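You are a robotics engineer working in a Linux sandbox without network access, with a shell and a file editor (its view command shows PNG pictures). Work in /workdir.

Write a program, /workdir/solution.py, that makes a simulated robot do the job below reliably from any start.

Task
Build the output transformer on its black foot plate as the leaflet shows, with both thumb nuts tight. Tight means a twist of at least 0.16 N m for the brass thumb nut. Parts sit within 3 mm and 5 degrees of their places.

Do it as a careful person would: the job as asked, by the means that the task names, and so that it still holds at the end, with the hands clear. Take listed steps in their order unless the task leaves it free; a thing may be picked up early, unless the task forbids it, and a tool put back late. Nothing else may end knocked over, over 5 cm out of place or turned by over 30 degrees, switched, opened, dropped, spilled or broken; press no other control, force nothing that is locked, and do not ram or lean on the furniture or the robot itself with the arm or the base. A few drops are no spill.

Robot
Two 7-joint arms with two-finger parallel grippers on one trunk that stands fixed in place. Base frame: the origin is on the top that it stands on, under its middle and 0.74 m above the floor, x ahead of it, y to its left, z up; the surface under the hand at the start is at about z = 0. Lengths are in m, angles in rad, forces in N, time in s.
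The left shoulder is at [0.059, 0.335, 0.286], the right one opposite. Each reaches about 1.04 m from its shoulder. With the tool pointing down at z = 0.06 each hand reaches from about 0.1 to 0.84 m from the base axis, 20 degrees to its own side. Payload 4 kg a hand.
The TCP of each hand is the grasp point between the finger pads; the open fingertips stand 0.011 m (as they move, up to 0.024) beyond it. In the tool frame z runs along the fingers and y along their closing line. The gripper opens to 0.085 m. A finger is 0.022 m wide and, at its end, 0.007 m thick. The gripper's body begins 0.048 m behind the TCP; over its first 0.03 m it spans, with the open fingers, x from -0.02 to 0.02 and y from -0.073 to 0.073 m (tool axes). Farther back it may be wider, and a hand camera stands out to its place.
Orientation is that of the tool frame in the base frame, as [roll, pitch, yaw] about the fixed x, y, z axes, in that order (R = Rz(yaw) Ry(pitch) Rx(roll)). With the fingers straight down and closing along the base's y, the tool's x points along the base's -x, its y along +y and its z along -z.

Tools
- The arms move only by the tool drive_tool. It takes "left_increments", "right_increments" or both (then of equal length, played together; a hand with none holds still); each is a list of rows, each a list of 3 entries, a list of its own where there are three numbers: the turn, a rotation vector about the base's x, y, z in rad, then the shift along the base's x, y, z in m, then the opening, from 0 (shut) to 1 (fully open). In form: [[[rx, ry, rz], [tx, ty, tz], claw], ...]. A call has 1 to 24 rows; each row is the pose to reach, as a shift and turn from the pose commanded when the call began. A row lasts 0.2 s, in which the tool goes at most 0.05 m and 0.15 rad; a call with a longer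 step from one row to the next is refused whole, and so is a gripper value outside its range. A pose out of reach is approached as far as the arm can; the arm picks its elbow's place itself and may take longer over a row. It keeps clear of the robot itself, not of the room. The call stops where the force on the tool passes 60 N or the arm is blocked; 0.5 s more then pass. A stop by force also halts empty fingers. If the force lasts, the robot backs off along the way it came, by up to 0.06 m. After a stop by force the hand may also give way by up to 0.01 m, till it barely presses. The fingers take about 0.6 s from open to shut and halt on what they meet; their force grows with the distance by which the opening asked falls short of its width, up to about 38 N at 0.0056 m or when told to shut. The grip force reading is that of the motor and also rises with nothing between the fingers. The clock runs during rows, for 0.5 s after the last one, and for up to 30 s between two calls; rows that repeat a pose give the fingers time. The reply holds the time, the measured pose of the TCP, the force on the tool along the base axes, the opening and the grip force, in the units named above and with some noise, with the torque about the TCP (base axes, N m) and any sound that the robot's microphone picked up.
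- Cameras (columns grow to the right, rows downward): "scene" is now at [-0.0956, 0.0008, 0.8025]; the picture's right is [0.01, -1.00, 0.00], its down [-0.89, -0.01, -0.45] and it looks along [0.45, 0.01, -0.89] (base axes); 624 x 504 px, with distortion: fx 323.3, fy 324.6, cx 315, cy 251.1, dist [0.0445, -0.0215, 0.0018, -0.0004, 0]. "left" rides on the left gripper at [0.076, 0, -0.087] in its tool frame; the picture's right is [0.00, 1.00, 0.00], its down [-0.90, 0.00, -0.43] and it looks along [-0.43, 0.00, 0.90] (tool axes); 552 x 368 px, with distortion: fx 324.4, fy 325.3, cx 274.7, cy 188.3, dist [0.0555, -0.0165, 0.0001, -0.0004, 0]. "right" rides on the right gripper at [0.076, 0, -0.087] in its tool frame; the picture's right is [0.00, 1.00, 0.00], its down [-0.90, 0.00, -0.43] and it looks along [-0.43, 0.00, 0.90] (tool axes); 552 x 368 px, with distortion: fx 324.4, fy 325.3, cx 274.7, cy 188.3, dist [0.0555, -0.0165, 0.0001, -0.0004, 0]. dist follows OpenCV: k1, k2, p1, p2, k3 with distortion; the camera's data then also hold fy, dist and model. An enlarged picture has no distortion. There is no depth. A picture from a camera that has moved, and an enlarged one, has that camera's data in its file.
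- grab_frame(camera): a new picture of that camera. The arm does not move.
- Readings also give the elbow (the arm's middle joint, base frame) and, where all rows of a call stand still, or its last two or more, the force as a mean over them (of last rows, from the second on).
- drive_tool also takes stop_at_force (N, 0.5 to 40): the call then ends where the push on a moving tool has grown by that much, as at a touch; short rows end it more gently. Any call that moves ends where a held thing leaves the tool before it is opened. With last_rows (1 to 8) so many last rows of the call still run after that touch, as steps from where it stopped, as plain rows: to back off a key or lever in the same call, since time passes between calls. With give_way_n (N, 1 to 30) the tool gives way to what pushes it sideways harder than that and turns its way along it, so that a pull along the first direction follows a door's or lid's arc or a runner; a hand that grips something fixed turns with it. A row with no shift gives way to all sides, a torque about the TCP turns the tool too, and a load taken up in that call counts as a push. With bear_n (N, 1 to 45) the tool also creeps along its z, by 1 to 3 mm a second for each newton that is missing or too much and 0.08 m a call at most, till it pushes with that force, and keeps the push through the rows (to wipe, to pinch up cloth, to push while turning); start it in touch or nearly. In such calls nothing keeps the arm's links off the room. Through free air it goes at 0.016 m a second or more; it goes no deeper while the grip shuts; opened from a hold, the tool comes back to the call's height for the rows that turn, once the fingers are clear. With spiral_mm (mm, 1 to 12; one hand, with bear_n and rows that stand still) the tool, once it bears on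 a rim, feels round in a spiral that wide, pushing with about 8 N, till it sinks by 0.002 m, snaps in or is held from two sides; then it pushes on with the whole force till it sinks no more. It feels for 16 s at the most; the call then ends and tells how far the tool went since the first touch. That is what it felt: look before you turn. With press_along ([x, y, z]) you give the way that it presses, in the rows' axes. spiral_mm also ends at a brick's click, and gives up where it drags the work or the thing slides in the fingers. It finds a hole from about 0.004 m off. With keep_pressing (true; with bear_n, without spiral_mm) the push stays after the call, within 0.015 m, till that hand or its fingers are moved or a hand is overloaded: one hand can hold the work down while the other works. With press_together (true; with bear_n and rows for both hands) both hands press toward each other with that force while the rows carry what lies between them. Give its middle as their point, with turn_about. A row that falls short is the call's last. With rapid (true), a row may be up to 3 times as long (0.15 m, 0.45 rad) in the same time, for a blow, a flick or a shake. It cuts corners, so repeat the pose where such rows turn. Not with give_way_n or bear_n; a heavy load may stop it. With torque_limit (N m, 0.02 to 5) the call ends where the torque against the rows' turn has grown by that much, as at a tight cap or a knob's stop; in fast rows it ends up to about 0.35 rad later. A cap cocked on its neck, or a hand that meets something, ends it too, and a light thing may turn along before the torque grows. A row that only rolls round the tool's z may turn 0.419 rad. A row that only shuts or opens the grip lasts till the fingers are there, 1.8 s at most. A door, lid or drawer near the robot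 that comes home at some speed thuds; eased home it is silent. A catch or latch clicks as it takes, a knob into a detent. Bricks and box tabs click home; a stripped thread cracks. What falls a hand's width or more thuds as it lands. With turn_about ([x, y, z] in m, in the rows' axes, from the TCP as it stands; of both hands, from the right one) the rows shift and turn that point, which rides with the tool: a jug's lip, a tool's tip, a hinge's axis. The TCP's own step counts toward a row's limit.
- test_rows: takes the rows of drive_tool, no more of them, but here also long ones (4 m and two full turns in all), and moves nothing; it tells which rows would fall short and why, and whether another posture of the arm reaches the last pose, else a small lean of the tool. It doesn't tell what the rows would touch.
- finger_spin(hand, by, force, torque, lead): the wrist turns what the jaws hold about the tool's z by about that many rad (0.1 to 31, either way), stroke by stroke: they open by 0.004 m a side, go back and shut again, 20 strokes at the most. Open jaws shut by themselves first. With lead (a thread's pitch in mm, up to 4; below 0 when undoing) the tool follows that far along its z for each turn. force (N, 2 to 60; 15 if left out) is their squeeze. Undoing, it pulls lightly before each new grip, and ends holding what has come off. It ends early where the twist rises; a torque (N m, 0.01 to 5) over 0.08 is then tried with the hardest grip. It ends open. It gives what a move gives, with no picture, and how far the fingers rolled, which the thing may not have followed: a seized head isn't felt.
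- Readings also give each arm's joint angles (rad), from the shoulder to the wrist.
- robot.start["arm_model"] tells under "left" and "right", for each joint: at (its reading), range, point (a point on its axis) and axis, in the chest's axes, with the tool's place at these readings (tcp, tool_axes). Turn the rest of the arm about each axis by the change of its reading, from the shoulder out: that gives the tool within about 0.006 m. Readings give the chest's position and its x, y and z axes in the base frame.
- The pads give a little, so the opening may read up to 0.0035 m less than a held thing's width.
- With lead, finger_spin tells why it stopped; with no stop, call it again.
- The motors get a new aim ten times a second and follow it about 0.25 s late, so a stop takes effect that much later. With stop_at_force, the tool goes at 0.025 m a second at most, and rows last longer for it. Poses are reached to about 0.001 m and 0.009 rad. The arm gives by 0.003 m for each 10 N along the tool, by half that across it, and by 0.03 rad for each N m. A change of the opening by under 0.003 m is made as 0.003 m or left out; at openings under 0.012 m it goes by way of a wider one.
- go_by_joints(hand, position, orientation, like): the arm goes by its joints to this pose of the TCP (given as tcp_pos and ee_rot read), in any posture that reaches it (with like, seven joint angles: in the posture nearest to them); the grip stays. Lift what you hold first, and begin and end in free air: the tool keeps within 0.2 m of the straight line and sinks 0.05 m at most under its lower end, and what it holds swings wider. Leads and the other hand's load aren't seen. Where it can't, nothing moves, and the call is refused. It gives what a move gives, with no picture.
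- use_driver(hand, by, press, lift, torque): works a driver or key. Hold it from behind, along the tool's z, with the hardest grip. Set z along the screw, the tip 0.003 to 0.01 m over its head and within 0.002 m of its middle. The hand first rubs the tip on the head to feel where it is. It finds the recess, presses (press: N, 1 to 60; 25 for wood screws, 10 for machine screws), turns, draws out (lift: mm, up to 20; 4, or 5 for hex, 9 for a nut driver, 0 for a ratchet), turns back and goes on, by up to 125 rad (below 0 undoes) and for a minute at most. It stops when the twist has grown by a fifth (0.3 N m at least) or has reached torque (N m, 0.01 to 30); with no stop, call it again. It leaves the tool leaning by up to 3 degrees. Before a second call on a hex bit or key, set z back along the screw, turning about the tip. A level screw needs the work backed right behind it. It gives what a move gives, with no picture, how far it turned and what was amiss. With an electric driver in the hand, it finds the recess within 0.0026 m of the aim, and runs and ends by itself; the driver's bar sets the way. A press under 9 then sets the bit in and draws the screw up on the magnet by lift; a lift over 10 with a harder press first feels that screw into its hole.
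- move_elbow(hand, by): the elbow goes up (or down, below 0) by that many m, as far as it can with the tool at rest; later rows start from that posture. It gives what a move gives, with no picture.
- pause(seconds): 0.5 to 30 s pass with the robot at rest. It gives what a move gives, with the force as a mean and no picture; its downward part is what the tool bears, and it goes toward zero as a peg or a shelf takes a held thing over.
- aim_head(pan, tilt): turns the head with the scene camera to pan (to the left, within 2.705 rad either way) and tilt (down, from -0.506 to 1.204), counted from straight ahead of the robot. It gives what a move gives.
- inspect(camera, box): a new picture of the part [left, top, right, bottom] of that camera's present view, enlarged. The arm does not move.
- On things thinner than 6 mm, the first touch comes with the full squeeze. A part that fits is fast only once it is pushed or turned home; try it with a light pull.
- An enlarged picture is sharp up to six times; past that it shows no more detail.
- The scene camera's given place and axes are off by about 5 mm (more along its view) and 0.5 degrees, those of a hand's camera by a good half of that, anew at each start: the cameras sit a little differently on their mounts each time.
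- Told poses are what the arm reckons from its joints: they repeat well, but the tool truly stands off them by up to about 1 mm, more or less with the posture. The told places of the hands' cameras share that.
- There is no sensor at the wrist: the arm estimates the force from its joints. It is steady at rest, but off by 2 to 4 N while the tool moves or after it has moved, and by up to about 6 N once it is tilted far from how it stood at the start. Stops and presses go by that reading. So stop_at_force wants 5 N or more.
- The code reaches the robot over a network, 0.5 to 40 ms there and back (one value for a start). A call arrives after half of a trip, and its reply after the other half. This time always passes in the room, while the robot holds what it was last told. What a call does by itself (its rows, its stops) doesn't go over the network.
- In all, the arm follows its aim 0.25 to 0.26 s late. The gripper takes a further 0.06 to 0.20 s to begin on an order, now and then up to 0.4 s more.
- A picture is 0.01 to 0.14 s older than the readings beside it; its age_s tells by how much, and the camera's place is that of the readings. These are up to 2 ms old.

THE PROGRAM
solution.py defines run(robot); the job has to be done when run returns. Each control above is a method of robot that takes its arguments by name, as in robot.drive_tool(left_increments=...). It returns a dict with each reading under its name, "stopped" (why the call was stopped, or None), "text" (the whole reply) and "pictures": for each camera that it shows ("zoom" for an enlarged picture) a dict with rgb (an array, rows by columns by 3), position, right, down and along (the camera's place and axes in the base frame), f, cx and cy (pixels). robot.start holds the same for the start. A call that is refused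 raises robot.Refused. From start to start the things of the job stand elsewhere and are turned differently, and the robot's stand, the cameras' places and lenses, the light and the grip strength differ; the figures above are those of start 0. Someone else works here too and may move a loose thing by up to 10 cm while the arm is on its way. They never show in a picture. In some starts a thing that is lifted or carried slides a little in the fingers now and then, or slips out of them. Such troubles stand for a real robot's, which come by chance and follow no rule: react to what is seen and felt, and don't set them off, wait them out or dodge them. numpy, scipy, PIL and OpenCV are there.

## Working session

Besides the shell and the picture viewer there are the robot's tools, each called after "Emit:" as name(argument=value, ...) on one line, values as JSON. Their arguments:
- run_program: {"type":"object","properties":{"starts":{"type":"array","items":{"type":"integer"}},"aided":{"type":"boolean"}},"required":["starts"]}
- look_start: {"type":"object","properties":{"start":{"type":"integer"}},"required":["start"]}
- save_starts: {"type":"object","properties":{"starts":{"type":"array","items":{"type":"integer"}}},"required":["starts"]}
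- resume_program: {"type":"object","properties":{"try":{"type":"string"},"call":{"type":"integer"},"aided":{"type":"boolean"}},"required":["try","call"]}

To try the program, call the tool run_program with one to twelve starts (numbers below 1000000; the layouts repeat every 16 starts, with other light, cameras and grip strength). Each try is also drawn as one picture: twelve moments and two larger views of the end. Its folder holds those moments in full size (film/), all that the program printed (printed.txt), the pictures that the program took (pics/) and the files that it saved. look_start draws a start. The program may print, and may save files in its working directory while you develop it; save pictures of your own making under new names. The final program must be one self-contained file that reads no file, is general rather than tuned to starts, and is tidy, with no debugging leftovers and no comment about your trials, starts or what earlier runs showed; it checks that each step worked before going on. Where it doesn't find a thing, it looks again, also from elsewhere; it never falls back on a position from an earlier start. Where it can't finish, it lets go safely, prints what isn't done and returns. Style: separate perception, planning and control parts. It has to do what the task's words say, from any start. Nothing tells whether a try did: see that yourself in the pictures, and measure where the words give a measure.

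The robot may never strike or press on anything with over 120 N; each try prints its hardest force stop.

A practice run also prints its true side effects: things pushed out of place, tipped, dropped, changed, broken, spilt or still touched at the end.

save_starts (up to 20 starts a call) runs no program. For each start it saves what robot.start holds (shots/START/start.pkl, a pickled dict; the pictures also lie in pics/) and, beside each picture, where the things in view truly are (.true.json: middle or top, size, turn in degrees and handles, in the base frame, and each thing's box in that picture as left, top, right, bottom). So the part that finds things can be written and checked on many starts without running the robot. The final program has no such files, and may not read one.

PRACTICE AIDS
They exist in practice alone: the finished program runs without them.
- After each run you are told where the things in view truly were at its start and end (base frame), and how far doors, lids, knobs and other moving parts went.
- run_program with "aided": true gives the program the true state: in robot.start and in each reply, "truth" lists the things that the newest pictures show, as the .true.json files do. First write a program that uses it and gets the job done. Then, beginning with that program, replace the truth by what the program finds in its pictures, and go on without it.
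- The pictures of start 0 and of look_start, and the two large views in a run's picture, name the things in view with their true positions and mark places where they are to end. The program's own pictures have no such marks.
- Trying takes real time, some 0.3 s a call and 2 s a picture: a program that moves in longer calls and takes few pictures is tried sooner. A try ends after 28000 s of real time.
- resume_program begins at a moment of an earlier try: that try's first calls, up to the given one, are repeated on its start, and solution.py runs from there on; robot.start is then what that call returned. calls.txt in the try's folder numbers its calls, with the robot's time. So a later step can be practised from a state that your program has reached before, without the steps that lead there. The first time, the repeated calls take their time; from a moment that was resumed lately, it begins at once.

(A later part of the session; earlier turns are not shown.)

```bash
cd /workdir && ls && wc -l src/*.py dev/*.py
```

```text
__pycache__
build.sh
dev
lst.py
mont.py
pics
runs
shots
solution.py
src
start0
   251 src/10_geometry.py
   140 src/20_models.py
   295 src/30_vision.py
   166 src/35_world.py
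    88 src/37_survey.py
    66 src/40_kinematics.py
   218 src/45_planner.py
   117 src/50_arm.py
   310 src/60_builder.py
    36 dev/aided.py
    36 dev/base0.py
    17 dev/cal.py
    12 dev/chk.py
    33 dev/common.py
    10 dev/fits.py
    79 dev/hook.py
     8 dev/m2.py
    21 dev/m3.py
    83 dev/meas.py
    13 dev/mount.py
    16 dev/nut.py
    16 dev/room.py
    10 dev/showlog.py
    23 dev/surv.py
    37 dev/t1.py
    55 dev/t2.py
    27 dev/t3.py
     6 dev/tri.py
  2189 total
```

```bash
cd /workdir && cat src/00*.py src/10_geometry.py src/20_models.py
```

```text
import collections
import copy
import functools
import itertools
import math

import cv2
import numpy as np
from scipy.optimize import least_squares
from scipy.spatial.transform import Rotation

MM = 0.001
EX, EY, EZ = np.eye(3)
SIDES = (-1, 1)


# ======================================================================================
# Geometry: poses are 4 x 4 matrices, lengths are in metres
# ======================================================================================

def unit(v):
    v = np.asarray(v, float)
    return v / np.maximum(np.linalg.norm(v, axis=-1, keepdims=True), 1e-12)


def norm(v):
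    return float(np.linalg.norm(v))


def rot(vector):
    return Rotation.from_rotvec(vector).as_matrix()


def rotvec(matrix):
    return Rotation.from_matrix(matrix[:3, :3]).as_rotvec()


def pose(position=(0, 0, 0), rotation=np.eye(3)):
    T = np.eye(4)
    T[:3, :3], T[:3, 3] = rotation, position
    return T


def turn(vector):
    return pose(rotation=rot(vector))


def inverse(T):
    return pose(-T[:3, :3].T @ T[:3, 3], T[:3, :3].T)


def apply(T, points):
    return np.asarray(points) @ T[:3, :3].T + T[:3, 3]


def shifted(T, shift):
    return pose(T[:3, 3] + shift, T[:3, :3])


def nudged(T, step):
    """T shifted by step[:3] and turned about its own origin by step[3:], in base axes."""
    return pose(T[:3, 3] + step[:3], rot(step[3:]) @ T[:3, :3])


def difference(A, B):
    """The step with which nudged(B, step) is A."""
    return np.r_[A[:3, 3] - B[:3, 3], rotvec(A[:3, :3] @ B[:3, :3].T)]


def swing(a, b):
    """The smallest rotation that takes the direction a to the direction b."""
    axis = np.cross(unit(a), unit(b))
    return rot(unit(axis) * math.atan2(norm(axis), unit(a) @ unit(b)))


def angle_between(a, b):
    return math.acos(np.clip(unit(a) @ unit(b), -1, 1))


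def heading(T):
    return math.atan2(T[1, 0], T[0, 0])


def tilt_of(tool):
    """How far a tool leans from pointing straight down."""
    return angle_between(tool[:3, 2], -EZ)


def grid(*axes):
    return np.stack(np.meshgrid(*axes, indexing="ij"), -1).reshape(-1, len(axes))


class Slab:
    """A box with rounded upright corners, given in mm; a cylinder is its roundest case.

    outlined: whether its edges are looked for in pictures; rims: which of its lower and upper rim are sharp
    """

    def __init__(self, length, width, bottom, top, radius=0.0, x=0.0, y=0.0, outlined=True, rims=SIDES):
        self.centre = np.array([x, y, (bottom + top) / 2]) * MM
        self.half = np.array([length, width, top - bottom]) * MM / 2
        self.radius = radius * MM
        self.outlined, self.rims = outlined, rims
        self.round = radius * 2 >= max(length, width)

    def side_distance(self, points):
        """Signed distance of the points from the outline, seen along z."""
        a = np.abs(points[..., 0] - self.centre[0]) - self.half[0] + self.radius
        b = np.abs(points[..., 1] - self.centre[1]) - self.half[1] + self.radius
        return np.hypot(np.maximum(a, 0), np.maximum(b, 0)) + np.minimum(np.maximum(a, b), 0) - self.radius

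    def distance(self, points):
        """Signed distance of the points from the surface."""
        side, end = self.side_distance(points), np.abs(points[..., 2] - self.centre[2]) - self.half[2]
        return np.hypot(np.maximum(side, 0), np.maximum(end, 0)) + np.minimum(np.maximum(side, end), 0)

    def rim(self, step):
        """Points round the outline at mid height, and the outward normals there."""
        inner = self.half[:2] - self.radius
        points, normals = [], []
        for k in range(4):
            out = np.round([math.cos(k * math.pi / 2), math.sin(k * math.pi / 2)])
            along = np.array([-out[1], out[0]])
            reach = abs(along @ inner)
            count = int(round(2 * reach / step))
            for s in (np.arange(count) + 0.5) / max(count, 1):
                points.append(out * self.half[:2] + along * reach * (2 * s - 1))
                normals.append(out)
            count = max(6 if self.round else 1, int(round(self.radius * math.pi / 2 / step))) if self.radius else 0
            for s in (np.arange(count) + 0.5) / max(count, 1):
                normal = out * math.cos(s * math.pi / 2) + along * math.sin(s * math.pi / 2)
                points.append((out + along) * inner + normal * self.radius)
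                normals.append(normal)
        flat = np.zeros((len(points), 1))
        return np.hstack([points, flat]) + self.centre, np.hstack([normals, flat])

    def heights(self, step):
        count = max(1, int(round(2 * self.half[2] / step)))
        return ((np.arange(count) + 0.5) / count * 2 - 1) * self.half[2]

    def creases(self, step, rims):
        """Points on the edges, each with the normals of the two faces that meet there."""
        points, normals = self.rim(step)
        found = [(points + s * self.half[2] * EZ, normals, np.tile(s * EZ, (len(points), 1))) for s in rims]
        if not self.radius:
            z = self.heights(step)[:, None]
            for sx, sy in itertools.product(SIDES, repeat=2):
                corner = self.centre + self.half * [sx, sy, 0]
                found.append((corner + z * EZ, np.tile(sx * EX, (len(z), 1)), np.tile(sy * EY, (len(z), 1))))
        return found

    def limbs(self, eye, step):
        """Points on the two lines along which a cylinder turns away from the eye."""
        dx, dy = eye[:2] - self.centre[:2]
        if math.hypot(dx, dy) < 2 * self.radius:
            return np.zeros((0, 3))
        spread = math.acos(self.radius / math.hypot(dx, dy))
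        z = self.heights(step)[:, None]
        angles = math.atan2(dy, dx) + np.array([-spread, spread])
        return np.vstack([self.centre + self.radius * np.array([math.cos(a), math.sin(a), 0]) + z * EZ
                          for a in angles])


def cylinder(diameter, bottom, top, **options):
    return Slab(diameter, diameter, bottom, top, diameter / 2, **options)


class Shape:
    """Slabs joined together, less some through holes, with the edges that a camera can see.

    step: the spacing of the points on its edges; grain: the size of a knurl or other detail that is left out
    """

    def __init__(self, solids, holes=(), step=2.0, grain=0.0):
        self.solids, self.holes, self.step, self.grain = list(solids), list(holes), step * MM, grain * MM
        self.low = np.min([s.centre - s.half for s in self.solids], axis=0)
        self.high = np.max([s.centre + s.half for s in self.solids], axis=0)
        self.corners = grid(*zip(self.low, self.high))
        self.reach = float(np.linalg.norm(self.corners, axis=1).max())
        self.points, self.tangents = self.edges([(s, s.rims) for s in self.solids + self.holes if s.outlined])
        self.skin = self.edges([(s, SIDES) for s in self.solids])[0]

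    def inside(self):
        """Points spread through the material, in no order."""
        cells = grid(*[np.linspace(a + 0.9 * MM, b - 0.9 * MM, count) for a, b, count in zip(self.low, self.high, (12, 9, 6))])
        return np.random.default_rng(0).permutation(cells[self.distance(cells) < -0.8 * MM])

    def edges(self, slabs):
        """Points and tangents on those edges of the slabs (each with its rims) that are edges of the whole."""
        drawn = [crease for slab, rims in slabs for crease in slab.creases(self.step, rims)]
        points, first, second = [np.vstack(column) for column in zip(*drawn)] if drawn else np.zeros((3, 0, 3))
        filled = sum(self.distance(points + 0.1 * MM * (a * first + b * second)) < 0
                     for a, b in itertools.product(SIDES, repeat=2))
        real = filled % 2 == 1
        return points[real], np.cross(first, second)[real]

    def distance(self, points):
        d = self.solids[0].distance(points)
        for solid in self.solids[1:]:
            d = np.minimum(d, solid.distance(points))
        for hole in self.holes:
            d = np.maximum(d, -hole.side_distance(points))
        return d

    def touches(self, points, margin):
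        """Whether any of the points is nearer to this shape than the margin."""
        near = points[((points > self.low - margin) & (points < self.high + margin)).all(axis=1)]
        return len(near) > 0 and self.distance(near).min() < margin

    def hides(self, points, eye):
        """Which of the points have this shape between them and the eye (all in its own frame)."""
        rays = eye - points
        rays = np.where(np.abs(rays) < 1e-9, 1e-9, rays)
        length = np.linalg.norm(rays, axis=1)
        hidden = np.zeros(len(points), bool)
        for solid in self.solids:
            a = (solid.centre - solid.half - points) / rays
            b = (solid.centre + solid.half - points) / rays
            enter = np.maximum(np.minimum(a, b).max(axis=1), 0.3 * MM / length)
            leave = np.minimum(np.maximum(a, b).min(axis=1), 1)
            cut = np.flatnonzero((leave > enter) & ~hidden)
            if len(cut):
                t = enter[cut, None] + (leave - enter)[cut, None] * np.linspace(0.03, 0.97, 9)
                samples = points[cut, None] + t[..., None] * rays[cut, None]
                d = solid.distance(samples)
                for hole in self.holes:
                    d = np.maximum(d, -hole.side_distance(samples))
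                hidden[cut] = (d < -0.02 * MM).any(axis=1)
        return hidden

    def edges_seen_from(self, eye):
        points, tangents = [self.points], [self.tangents]
        for solid in self.solids:
            if solid.round and solid.outlined:
                limbs = solid.limbs(eye, self.step)
                limbs = limbs[self.distance(limbs) > -0.05 * MM]
                points.append(limbs)
                tangents.append(np.tile(EZ, (len(limbs), 1)))
        points, tangents = np.vstack(points), np.vstack(tangents)
        seen = ~self.hides(points, eye)
        return points[seen], tangents[seen]


def collide(first, A, second, B, margin):
    """Whether two shapes at the poses A and B are nearer to each other than the margin."""
    relative = inverse(B) @ A
    if norm(np.maximum(np.maximum(second.low - relative[:3, 3], relative[:3, 3] - second.high), 0)) > first.reach + margin:
        return False
    return (second.touches(apply(relative, first.skin), margin)
            or first.touches(apply(inverse(relative), second.skin), margin))


# ======================================================================================
# Models of the kit, the bench and the hand (slabs and depths in mm)
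# ======================================================================================

STUD_X = 58
STUD_TOP = 118
PITCH = 1.0
BOARD_TOP = 9

# The foot plate's frame lies on the table under its middle, x along the line of the studs.
FOOT = Shape(
    [Slab(150, 70, 9, 15)]
    + [Slab(94.8, 5, 15, 20, y=s * 14.9) for s in SIDES] + [Slab(5, 24.8, 15, 20, x=s * 44.9) for s in SIDES]
    + [Slab(126, 13, 9, 15, y=s * 41.5, outlined=False) for s in SIDES]
    + [Slab(13, 46, 9, 15, x=s * 81.5, outlined=False) for s in SIDES]
    + [cylinder(11, 15, 20, x=s * STUD_X, outlined=False) for s in SIDES]
    + [cylinder(5.85, 20, STUD_TOP - 2, x=s * STUD_X, rims=()) for s in SIDES]
    + [cylinder(3.9, STUD_TOP - 2, STUD_TOP, x=s * STUD_X, rims=(1,)) for s in SIDES], step=2.5)

# The kit board's frame lies on the table under its middle, x to the right and y away from the robot.
BOARD = Shape([Slab(620, 280, 0, BOARD_TOP)], step=8)
FOOT_POCKET = pose([0, -60 * MM, 0])
BEYOND_MAT = Shape([Slab(100, 1200, 0, 70, x=-435), Slab(600, 1200, 0, 135, x=-785), Slab(270, 1200, 0, 45, x=520)], step=20)
WALL = Shape([Slab(400, 3000, 0, 2000, x=860, outlined=False)], step=500)

LEAFLET = Shape([Slab(420, 297, -2, 0, y=148.5), Slab(420, 20, -16, -2, y=10, outlined=False)], step=10)
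LEAFLET_LEAN, LEAFLET_FOOT = 1.035, 13 * MM
TABLE = Shape([Slab(3000, 3000, -100, 0, outlined=False)], step=500)
MAST = Shape([Slab(140, 52, 0, 110, x=2), cylinder(104, 0, 20), Slab(70, 50, 110, 650, x=-10)], step=10)
ARM_BASE = Shape([cylinder(94, 0, 220), cylinder(130, 220, 350)], step=10)

UPRIGHT, ON_END, ON_SIDE, INVERTED = np.eye(3), rot(EY * math.pi / 2), rot(EX * math.pi / 2), rot(EX * math.pi)

# Colours as log(red / green), log(green / blue) and how far they may stray with the light.
GREY, RED, YELLOW, BROWN = (0.03, 0.1, 0.27), (0.95, 0.15, 0.45), (0.25, 1.1, 0.5), (0.55, 0.5, 0.25)


class Kind:
    """A sort of part. Its frame lies in its middle, x along its length and z up as it is built in.

    closings: the axes along which the jaws can close on it
    depths:   the most and the least that the fingertips may reach past its middle
    rests:    the ways it can lie, each with the number of quarter turns that then stand it upright
    lean:     how far the tool may lean while it is built in
    thin:     whether, lying flat, it has to be taken with the fingertips on the surface
    """

    def __init__(self, name, colour, shape, closings, depths, rests, lean=0.3, two_faced=True, turned=False, thin=False):
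        self.name, self.colour, self.shape, self.closings, self.rests = name, colour, shape, closings, rests
        self.depths = np.linspace(*depths, min(7, 1 + round((depths[0] - depths[1]) / 1.5))) * MM
        self.lean, self.turned, self.thin = lean, turned, thin
        self.size = shape.high - shape.low
        spins = [rot(EZ * a) for a in np.radians(np.arange(0, 360, 15 if turned else 180))]
        faces = [UPRIGHT, INVERTED] if two_faced else [UPRIGHT]
        self.symmetries = [pose(rotation=spin @ face) for face in faces for spin in spins]

    def turns_left(self, T):
        """How many quarter turns a part that lies like this is from upright."""
        ups = np.array([S[:3, :3].T @ T[2, :3] for S in self.symmetries])
        return max(self.rests, key=lambda rest: (ups @ rest[0][2]).max())[1]

    def nearest(self, T, other):
        """Of the poses that look the same as T, the one most like another."""
        alike = max((T @ S for S in self.symmetries), key=lambda P: np.trace(P[:3, :3].T @ other[:3, :3]))
        return pose(T[:3, 3], swing(other[:3, 2], alike[:3, 2]) @ other[:3, :3]) if self.turned else alike

    def height(self, rotation):
        """How high its middle lies over a level surface."""
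        return float(-(self.shape.skin @ rotation[2]).min())


BOBBIN = Shape([Slab(54, 48, 4, 5.5, 5), Slab(52, 46, -4, 4, 5, outlined=False), Slab(54, 48, -5.5, -4, 5)],
               [Slab(29.2, 25.2, -5.5, 5.5)])
STUD_HOLES = [cylinder(6.9, -2, 2, x=s * STUD_X) for s in SIDES]

CORE = Kind("core", GREY,
            Shape([Slab(84, 24, -28, -14), Slab(28, 24, -14, 28)] + [Slab(14, 24, -14, 28, x=s * 35) for s in SIDES]),
            (EY, EZ), (4, -14), [(UPRIGHT, 0), (ON_END, 1), (ON_SIDE, 2), (INVERTED, 2)], two_faced=False)
WASHER = Kind("washer", GREY, Shape([Slab(54, 48, -1, 1, 5)], [Slab(29.2, 25.2, -1, 1)]),
              (EY, EX), (5, -0.6), [(UPRIGHT, 0)], thin=True)
RED_COIL, YELLOW_COIL = (Kind(name, colour, BOBBIN, (EY, EX), (4, -2), [(UPRIGHT, 0), (ON_END, 1), (ON_SIDE, 1)])
                         for name, colour in (("red coil", RED), ("yellow coil", YELLOW)))
BAR = Kind("core bar", GREY, Shape([Slab(84, 24, -7, 7)]), (EY, EZ), (5, -4), [(UPRIGHT, 0), (ON_END, 1), (ON_SIDE, 2)])
CLAMP = Kind("clamp", GREY,
             Shape([Slab(140, 34, -2, 2, 3)] + [Slab(80, 3.5, -8, -2, y=s * 15, outlined=False) for s in SIDES], STUD_HOLES, 2.5),
             (EY,), (6.5, 2), [(UPRIGHT, 0)], two_faced=False)
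SPACER = Kind("spacer", GREY, Shape([cylinder(14, -8, 8)], [cylinder(6.8, -8, 8)], 1.0),
              (EY,), (6, -1.5), [(UPRIGHT, 0), (ON_SIDE, 1)], lean=0.85, turned=True)
TERMINAL = Kind("terminal board", BROWN,
                Shape([Slab(140, 36, -2, 2, 3)] + [cylinder(5, 2, 8, x=x, outlined=False) for x in range(-35, 36, 14)], STUD_HOLES, 2.5),
                (EY,), (7.5, 0.4), [(UPRIGHT, 0)], two_faced=False, thin=True)
NUT = Kind("thumb nut", YELLOW, Shape([cylinder(23.2, -3, 7), cylinder(12, -7, -3)], [cylinder(6.5, -7, 7)], 1.2, 0.45),
           (EY,), (-1, -2.5), [(UPRIGHT, 0), (ON_SIDE, 1), (INVERTED, 2)], lean=0.05, two_faced=False, turned=True)

# The wooden stands on the kit board: what each is for, its shape and its place.
STANDS = ([(WASHER, Shape([Slab(50, 34, BOARD_TOP, 23)]), pose([0.262, y, 0])) for y in (-0.085, 0, 0.085)]
          + [(kind, Shape([Slab(90, 18, BOARD_TOP, 23)]), pose([x, 0.075, 0])) for kind, x in ((CLAMP, -0.09), (TERMINAL, 0.09))])


class Step:
    """A step of the leaflet: the part, its middle over the foot plate, and the top of what it is slid on to."""

    def __init__(self, kind, height, guide_top, x=0):
        self.kind = kind
        self.seat = pose([x * MM, 0, height * MM])
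        self.travel = max(0.0, (guide_top - height) * MM - kind.shape.low[2]) if guide_top else 0.0


STEPS = [Step(CORE, 43, 20),
         Step(WASHER, 30, 71), Step(RED_COIL, 36.5, 71),
         Step(WASHER, 43, 71), Step(YELLOW_COIL, 49.5, 71),
         Step(WASHER, 56, 71), Step(RED_COIL, 62.5, 71),
         Step(BAR, 78, None), Step(CLAMP, 87, STUD_TOP),
         *(Step(SPACER, 97, STUD_TOP, s * STUD_X) for s in SIDES),
         Step(TERMINAL, 107, STUD_TOP),
         *(Step(NUT, 116, STUD_TOP, s * STUD_X) for s in SIDES)]

FULL_OPENING = 0.085
PALM = Shape([Slab(40, 146, -95, -47), cylinder(76, -140, -93), Slab(24, 40, -122, -79, x=-42),
              Slab(37, 32, -116, -79, x=80), Slab(125, 90, -175, -138, 20, x=18)], step=6)


def fingertip(opening):
    """How far the fingertips stand beyond the TCP: they swing on an arc as they close."""
    return (24.6 - 55 * (1 - math.sqrt(1 - ((opening / MM / 2 - 4.5) / 57.15) ** 2))) * MM


@functools.cache
def _fingers(opening_mm):
    half, tip = opening_mm / 2, fingertip(opening_mm * MM) / MM
    slabs = [Slab(22, 7, tip - 37.5, tip, y=s * (half + 3.5)) for s in SIDES]
    slabs += [Slab(15, 6, tip - 38, tip - 6, y=s * (half + 10)) for s in SIDES]
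    slabs += [Slab(36, 32, -47, tip - 37.5, y=s * (half + 16)) for s in SIDES]
    return Shape(slabs, step=3)


def fingers(opening):
    return _fingers(round(min(opening, FULL_OPENING) / MM))cat: 'src/00*.py': No such file or directory
```

```bash
cd /workdir && cat src/30_vision.py
```

```text
# ======================================================================================
# Perception: fitting a model's edges to pictures
# ======================================================================================

BINS = 8     # directions into which edges are sorted for a search
GLARE = 245  # the brightness from which a pixel's colour is lost


def camera_pose(picture):
    axes = np.column_stack([picture["right"], picture["down"], picture["along"]])
    return pose(picture["position"], Rotation.from_matrix(axes).as_matrix())


class View:
    """A picture without distortion, its camera, and the known things that can hide others in it."""

    def __init__(self, picture, correction=np.eye(4), blockers=()):
        rgb = np.asarray(picture["rgb"], np.float32)
        self.f, self.centre = picture["f"], np.array([picture["cx"], picture["cy"]])
        self.size = np.array(rgb.shape[1::-1])
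        if picture.get("dist") is not None:
            wanted = np.array([[self.f, 0, self.centre[0]], [0, self.f, self.centre[1]], [0, 0, 1]])
            given = wanted.copy()
            given[1, 1] = picture["fy"]
            maps = cv2.initUndistortRectifyMap(given, np.array(picture["dist"]), None, wanted,
                                               tuple(self.size.tolist()), cv2.CV_32FC1)
            rgb = cv2.remap(rgb, *maps, cv2.INTER_CUBIC, borderMode=cv2.BORDER_REPLICATE)
        self.rgb = rgb
        self.gain = 150 / max(np.percentile(rgb[::4, ::4].mean(axis=2), 75), 40)
        self.told = camera_pose(picture)
        self.camera = self.told @ correction
        self.blockers, self.slop = list(blockers), 0.2 * MM
        self.cache, self.unexplained = {}, np.ones(rgb.shape[:2], np.float32)

    @property
    def eye(self):
        return self.camera[:3, 3]

    def relative_to(self, T):
        """The same picture, with all places reckoned in the frame T."""
        view, back = copy.copy(self), inverse(T)
        view.camera, view.blockers = back @ self.camera, [(shape, back @ P) for shape, P in self.blockers]
        return view

    def without(self, known):
        """The same picture, with known things taken as hiding others and left out of searches."""
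        view = copy.copy(self)
        view.blockers, view.cache, view.unexplained = self.blockers + list(known), {}, self.unexplained.copy()
        for shape, T in view.blockers:
            for solid in shape.solids:
                rim = solid.rim(3 * MM)
                points = apply(T, np.vstack([rim[0] + 2 * MM * rim[1] + s * solid.half[2] * EZ for s in SIDES]))
                if self.depth(points).min() > 0.02:
                    cv2.fillConvexPoly(view.unexplained, cv2.convexHull(self.project(points).astype(np.int32)), 0)
        return view

    def project(self, points):
        c = (np.asarray(points) - self.eye) @ self.camera[:3, :3]
        return c[..., :2] / np.maximum(c[..., 2:], 0.01) * self.f + self.centre

    def depth(self, points):
        return np.maximum((np.asarray(points) - self.eye) @ self.camera[:3, 2], 0.01)

    def scale(self, point):
        """Pixels per metre at that point."""
        return self.f / float(self.depth(point))

    def on_plane(self, pixels, z):
        pixels = np.asarray(pixels, float)
        rays = np.concatenate([(pixels - self.centre) / self.f, np.ones_like(pixels[..., :1])], axis=-1)
        rays = rays @ self.camera[:3, :3].T
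        toward = math.copysign(1, z - self.eye[2])
        return self.eye + rays * abs(z - self.eye[2]) / np.maximum(toward * rays[..., 2:], 0.05)

    def frames(self, pixels, margin=2):
        return ((pixels >= margin) & (pixels <= self.size - 1 - margin)).all(axis=-1)

    def blocked(self, points):
        hidden = np.zeros(len(points), bool)
        rays = points - self.eye
        for shape, T in self.blockers:
            share = np.clip(rays @ (T[:3, 3] - self.eye) / (rays * rays).sum(axis=1), 0, 1)
            near = ~hidden & (np.linalg.norm(self.eye + share[:, None] * rays - T[:3, 3], axis=1) < shape.reach)
            if near.any():
                back = inverse(T)
                hidden[near] = shape.hides(apply(back, points[near]), apply(back, self.eye))
        return hidden

    def smoothed(self, sigma):
        level = max(0, round(2 * math.log2(sigma / 0.8)))
        if level not in self.cache:
            self.cache[level] = cv2.GaussianBlur(self.rgb * np.float32(self.gain), (0, 0), 0.8 * 2 ** (level / 2))
        return self.cache[level]

    def colours(self, points):
        pixels = self.project(points)
        pixels = np.round(pixels[self.frames(pixels)]).astype(int)
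        return self.rgb[pixels[:, 1], pixels[:, 0]]

    def shrunk(self, cell):
        """The picture in cells of about that many pixels."""
        key = ("shrunk", max(0, round(3 * math.log2(cell))))
        if key not in self.cache:
            size = np.maximum(np.round(self.size / 2 ** (key[1] / 3)).astype(int), 8)
            self.cache[key] = cv2.resize(self.smoothed(0.8), tuple(size.tolist()), interpolation=cv2.INTER_AREA)
        return self.cache[key]

    def edge_maps(self, cell, faintest):
        """For cells of about that many pixels: how well an edge of each direction is borne out."""
        small = self.shrunk(cell)
        key = ("edges", small.shape, faintest)
        if key not in self.cache:
            gx, gy = (cv2.Sobel(small, cv2.CV_32F, *order) / 8 for order in ((1, 0), (0, 1)))
            c, s = (gx * gx - gy * gy).sum(axis=2), 2 * (gx * gy).sum(axis=2)
            energy = np.hypot(c, s) + 1e-6
            strength = energy / (energy + max(faintest, 12 * np.median(energy)))
            strength *= cv2.resize(self.unexplained, small.shape[1::-1], interpolation=cv2.INTER_AREA)
            maps = []
            for k in range(BINS):
                agree = (1 + (c * math.cos(2 * math.pi * k / BINS) + s * math.sin(2 * math.pi * k / BINS)) / energy) / 2
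                maps.append(cv2.GaussianBlur((strength * agree ** 6).astype(np.float32), (0, 0), 0.9))
            self.cache[key] = np.array(maps) - 0.5 * np.mean(maps, axis=0)
        return self.cache[key]

    def colour_map(self, cell, colour):
        """For cells of about that many pixels: how like the colour each is. Glare tells nothing."""
        small = self.shrunk(cell)
        key = ("colour", small.shape, colour)
        if key not in self.cache:
            likeness = np.where(small.max(axis=2) > GLARE * self.gain, 0.7, 1 / (1 + stray(small, colour) ** 6))
            self.cache[key] = likeness.astype(np.float32)
        return self.cache[key]


def stray(rgb, colour):
    """How far pixels are from a colour, in units of what the light can make of it."""
    red, green, blue = np.moveaxis(np.log(np.maximum(rgb, 1)), -1, 0)
    return np.hypot(red - green - colour[0], green - blue - colour[1]) / colour[2]


def outline(view, shape, T, use_blockers=True):
    """The edge points of a shape that a view shows: in the base frame, as pixels, and their normals."""
    points, tangents = shape.edges_seen_from(apply(inverse(T), view.eye))
    points, tangents = apply(T, points), tangents @ T[:3, :3].T
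    pixels = view.project(points)
    along = view.project(points + 0.1 * MM * tangents) - pixels
    keep = np.linalg.norm(along, axis=1) > 0.25 * 0.1 * MM * view.f / view.depth(points)
    if use_blockers:
        keep &= view.frames(pixels, 3)
        keep[keep] = ~view.blocked(points[keep])
    along = unit(along[keep])
    return points[keep], pixels[keep], np.column_stack([-along[:, 1], along[:, 0]])


def nearest_edges(view, pixels, normals, reach, grain):
    """How far along each normal (pixels) the likeliest edge of the picture lies; nan where there is none."""
    spacing = max(0.5, reach / 10, grain)
    image = view.smoothed(max(0.8, spacing))
    count = math.ceil(reach / spacing)
    steps = np.arange(-count - 2, count + 3) * spacing
    along = np.column_stack([normals[:, 1], -normals[:, 0]]) * max(1.5, 2 * spacing)
    lines = []
    for side in (-1, 0, 1):
        at = (pixels[:, None] + side * along[:, None] + steps[:, None] * normals[:, None]).astype(np.float32)
        lines.append(cv2.remap(image, at[..., 0], at[..., 1], cv2.INTER_CUBIC, borderMode=cv2.BORDER_REPLICATE))
    profile = sum(lines) / 3
    slope = np.linalg.norm(profile[:, 2:] - profile[:, :-2], axis=2)
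    across = np.linalg.norm(lines[2] - lines[0], axis=2)[:, 2:-2] * spacing / max(1.5, 2 * spacing)
    before, here, after = slope[:, :-2], slope[:, 1:-1], slope[:, 2:]
    floor = 3.0 * max(1.0, math.sqrt(spacing / 0.5))
    peaks = (here >= before) & (here > after) & (here > floor) & (here > 2 * across)
    merit = peaks * here / (here + 4 * floor) * np.exp(-(steps[2:-2] / reach) ** 2)
    rows, best = np.arange(len(pixels)), merit.argmax(axis=1)
    a, b, c = before[rows, best], here[rows, best], after[rows, best]
    offsets = steps[2:-2][best] + 0.5 * spacing * (a - c) / np.minimum(a - 2 * b + c, -1e-6)
    return np.where(merit[rows, best] > 0, offsets, np.nan)


def claimed_by_another(pixels, normals, offsets, gap):
    """Which of the edges found lie nearer to another edge of the model than to their own."""
    found = pixels + np.nan_to_num(offsets)[:, None] * normals
    along = np.column_stack([normals[:, 1], -normals[:, 0]])
    off = np.abs(found @ normals.T - (pixels * normals).sum(axis=1))
    beside = np.abs(found @ along.T - (pixels * along).sum(axis=1)) < gap
    rival = beside & (np.abs(normals @ normals.T) > 0.95) & (off < 0.7 * np.abs(offsets)[:, None] - 0.3)
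    return rival.any(axis=1)


class Fit:
    """A pose that was found, the share of the model's edges that bear it out, and how sure it is."""

    def __init__(self, T, quality, count, information):
        self.T, self.quality, self.count, self.information = T, quality, count, information


def spread(shift, lift, tip, spin):
    """Standard deviations of a pose: level shift, height, tilt and heading."""
    return np.array([shift, shift, lift, tip, tip, spin])


def refine(shape, T, views, sigma, reach=2.5 * MM, finest=0.4 * MM):
    """Draw the shape's edges on to those of the pictures, near the pose T. Each camera may be a little off."""
    expected, slips = T, np.zeros((len(views), 3))
    rounds = max(2, math.ceil(math.log(reach / finest) / math.log(1.45)))
    weights = np.diag(np.r_[sigma, np.repeat([view.slop for view in views], 3)] ** -2.0)
    for now in list(np.geomspace(reach, finest, rounds)) + [finest]:
        terms = [edge_terms(view, shape, shifted(T, slip), now) for view, slip in zip(views, slips)]
        J, errors, limits, noise = [np.concatenate(column) for column in zip(*terms)]
        owners = np.repeat(np.eye(len(views)), [len(term[0]) for term in terms], axis=0)
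        J = np.hstack([J, (owners[:, :, None] * J[:, None, :3]).reshape(len(J), slips.size)])
        found = np.isfinite(errors)
        J, errors, limits, noise = J[found], errors[found], limits[found], noise[found]
        pull, step = weights @ np.r_[difference(expected, T), -slips.ravel()], np.zeros(len(weights))
        for _ in range(4):
            trust = np.maximum(1 - ((errors - J @ step) / limits) ** 2, 0) ** 2
            weighted = J.T * trust / noise ** 2
            information = weighted @ J
            step = np.linalg.solve(information + weights, weighted @ errors + pull)
        T, slips = nudged(T, step[:6]), slips + step[6:].reshape(-1, 3)
    borne_out = int((np.abs(errors - J @ step) < 0.6 * limits).sum())
    return Fit(T, borne_out / max(len(found), 1), borne_out, information[:6, :6])


def edge_terms(view, shape, T, reach):
    """For each edge point in view: its motion with the pose, its error, the error's limit and its noise (m)."""
    points, pixels, normals = outline(view, shape, T)
    if not len(points):
        return np.zeros((0, 6)), np.zeros(0), np.zeros(0), np.zeros(0)
    scale = view.f / view.depth(points)
    typical = float(np.median(scale))
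    limit = max(reach * typical, 1.5 * shape.grain * typical, 1.3)
    offsets = nearest_edges(view, pixels, normals, limit, shape.grain * typical)
    offsets[claimed_by_another(pixels, normals, offsets, 0.55 * shape.step * typical)] = np.nan
    slant = (normals * (pixels - view.centre)).sum(axis=1) / view.f
    motion = np.column_stack([normals, -slant]) @ view.camera[:3, :3].T
    J = np.hstack([motion, np.cross(points - T[:3, 3], motion)])
    noise = math.hypot(0.2 / typical, 0.04 * MM) * math.sqrt(max(len(points), 20) / 10)
    return J, offsets / scale, limit / scale, np.full(len(points), noise)


def search(view, shape, guesses, reach, cell, keep=4, colour=None):
    """Slide each guessed pose over the picture, level and up to `reach` far; the best few, with scores."""
    scale = view.scale(guesses[0][:3, 3])
    maps = view.edge_maps(cell * scale, min(150.0, 20 * (cell / MM) ** 2))
    if colour:
        maps = np.concatenate([maps, view.colour_map(cell * scale, colour)[None]])
    shrink = maps.shape[:0:-1] / view.size
    radius = math.ceil(reach * scale * shrink[0])
    maps = np.pad(maps, ((0, 0), (2 * radius, 2 * radius), (2 * radius, 2 * radius)))
    windows = np.lib.stride_tricks.sliding_window_view(maps, (2 * radius + 1,) * 2, axis=(1, 2))

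    def mean_under(pixels, layers, most):
        thin = slice(None, None, 1 + len(pixels) // most)
        cells = np.round((pixels[thin] + 0.5) * shrink - 0.5).astype(int) + radius
        near = ((cells >= 0) & (cells < windows.shape[2:0:-1])).all(axis=1)
        return windows[layers[thin][near], cells[near, 1], cells[near, 0]].sum(axis=0) / math.sqrt(max(1, near.sum() * len(near)))

    found = []
    for T in guesses:
        _, pixels, normals = outline(view, shape, T, use_blockers=False)
        scores = mean_under(pixels, np.round(np.arctan2(normals[:, 1], normals[:, 0]) / math.pi * BINS).astype(int) % BINS, 150)
        if colour:
            scores *= mean_under(view.project(apply(T, shape.inside)), np.full(len(shape.inside), BINS), 23)
        row, column = np.unravel_index(scores.argmax(), scores.shape)
        pixel = view.project(T[:3, 3]) + (np.array([column, row]) - radius) / shrink
        if scores[row, column] > 0:
            found.append((float(scores[row, column]), pose(view.on_plane(pixel, T[2, 3]), T[:3, :3])))
    return sorted(found, key=lambda item: -item[0])[:keep]


def locate(shape, guesses, views, sigma, reach, cell=1.0 * MM, keep=4, finest=0.4 * MM, colour=None):
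    """The best fit that a search from these guesses in the first view leads to, or None."""
    leads = search(views[0], shape, guesses, reach, cell, keep, colour)
    fits = [refine(shape, T, views, sigma, 2.5 * cell, finest) for _, T in leads]
    return max(fits, key=lambda fit: fit.quality, default=None)


def calibrate(sightings):
    """A hand camera's true place on its mount, from fits of the foot plate seen from several sides."""
    slop = np.diag(spread(0.25 * MM, 0.25 * MM, 0.001, 0.001) ** 2)
    whiten = [np.linalg.cholesky(np.linalg.inv(np.linalg.inv(fit.information + np.eye(6)) + slop)).T
              for _, fit in sightings]
    level = pose(sightings[0][1].T[:3, 3] * [1, 1, 0], rot(EZ * heading(sightings[0][1].T)))

    def misfit(x):
        correction, foot = pose(x[:3], rot(x[3:6])), nudged(level, x[6:])
        errors = [w @ difference(view.told @ correction @ inverse(view.camera) @ fit.T, foot)
                  for w, (view, fit) in zip(whiten, sightings)]
        return np.concatenate(errors + [x[:6] / spread(4 * MM, 7 * MM, 0.008, 0.008),
                                        x[6:] / spread(1, 0.7 * MM, 0.001, 1)])

    x = least_squares(misfit, np.zeros(12), x_scale=MM, loss="soft_l1", f_scale=2).x
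    return pose(x[:3], rot(x[3:6])), nudged(level, x[6:])
```

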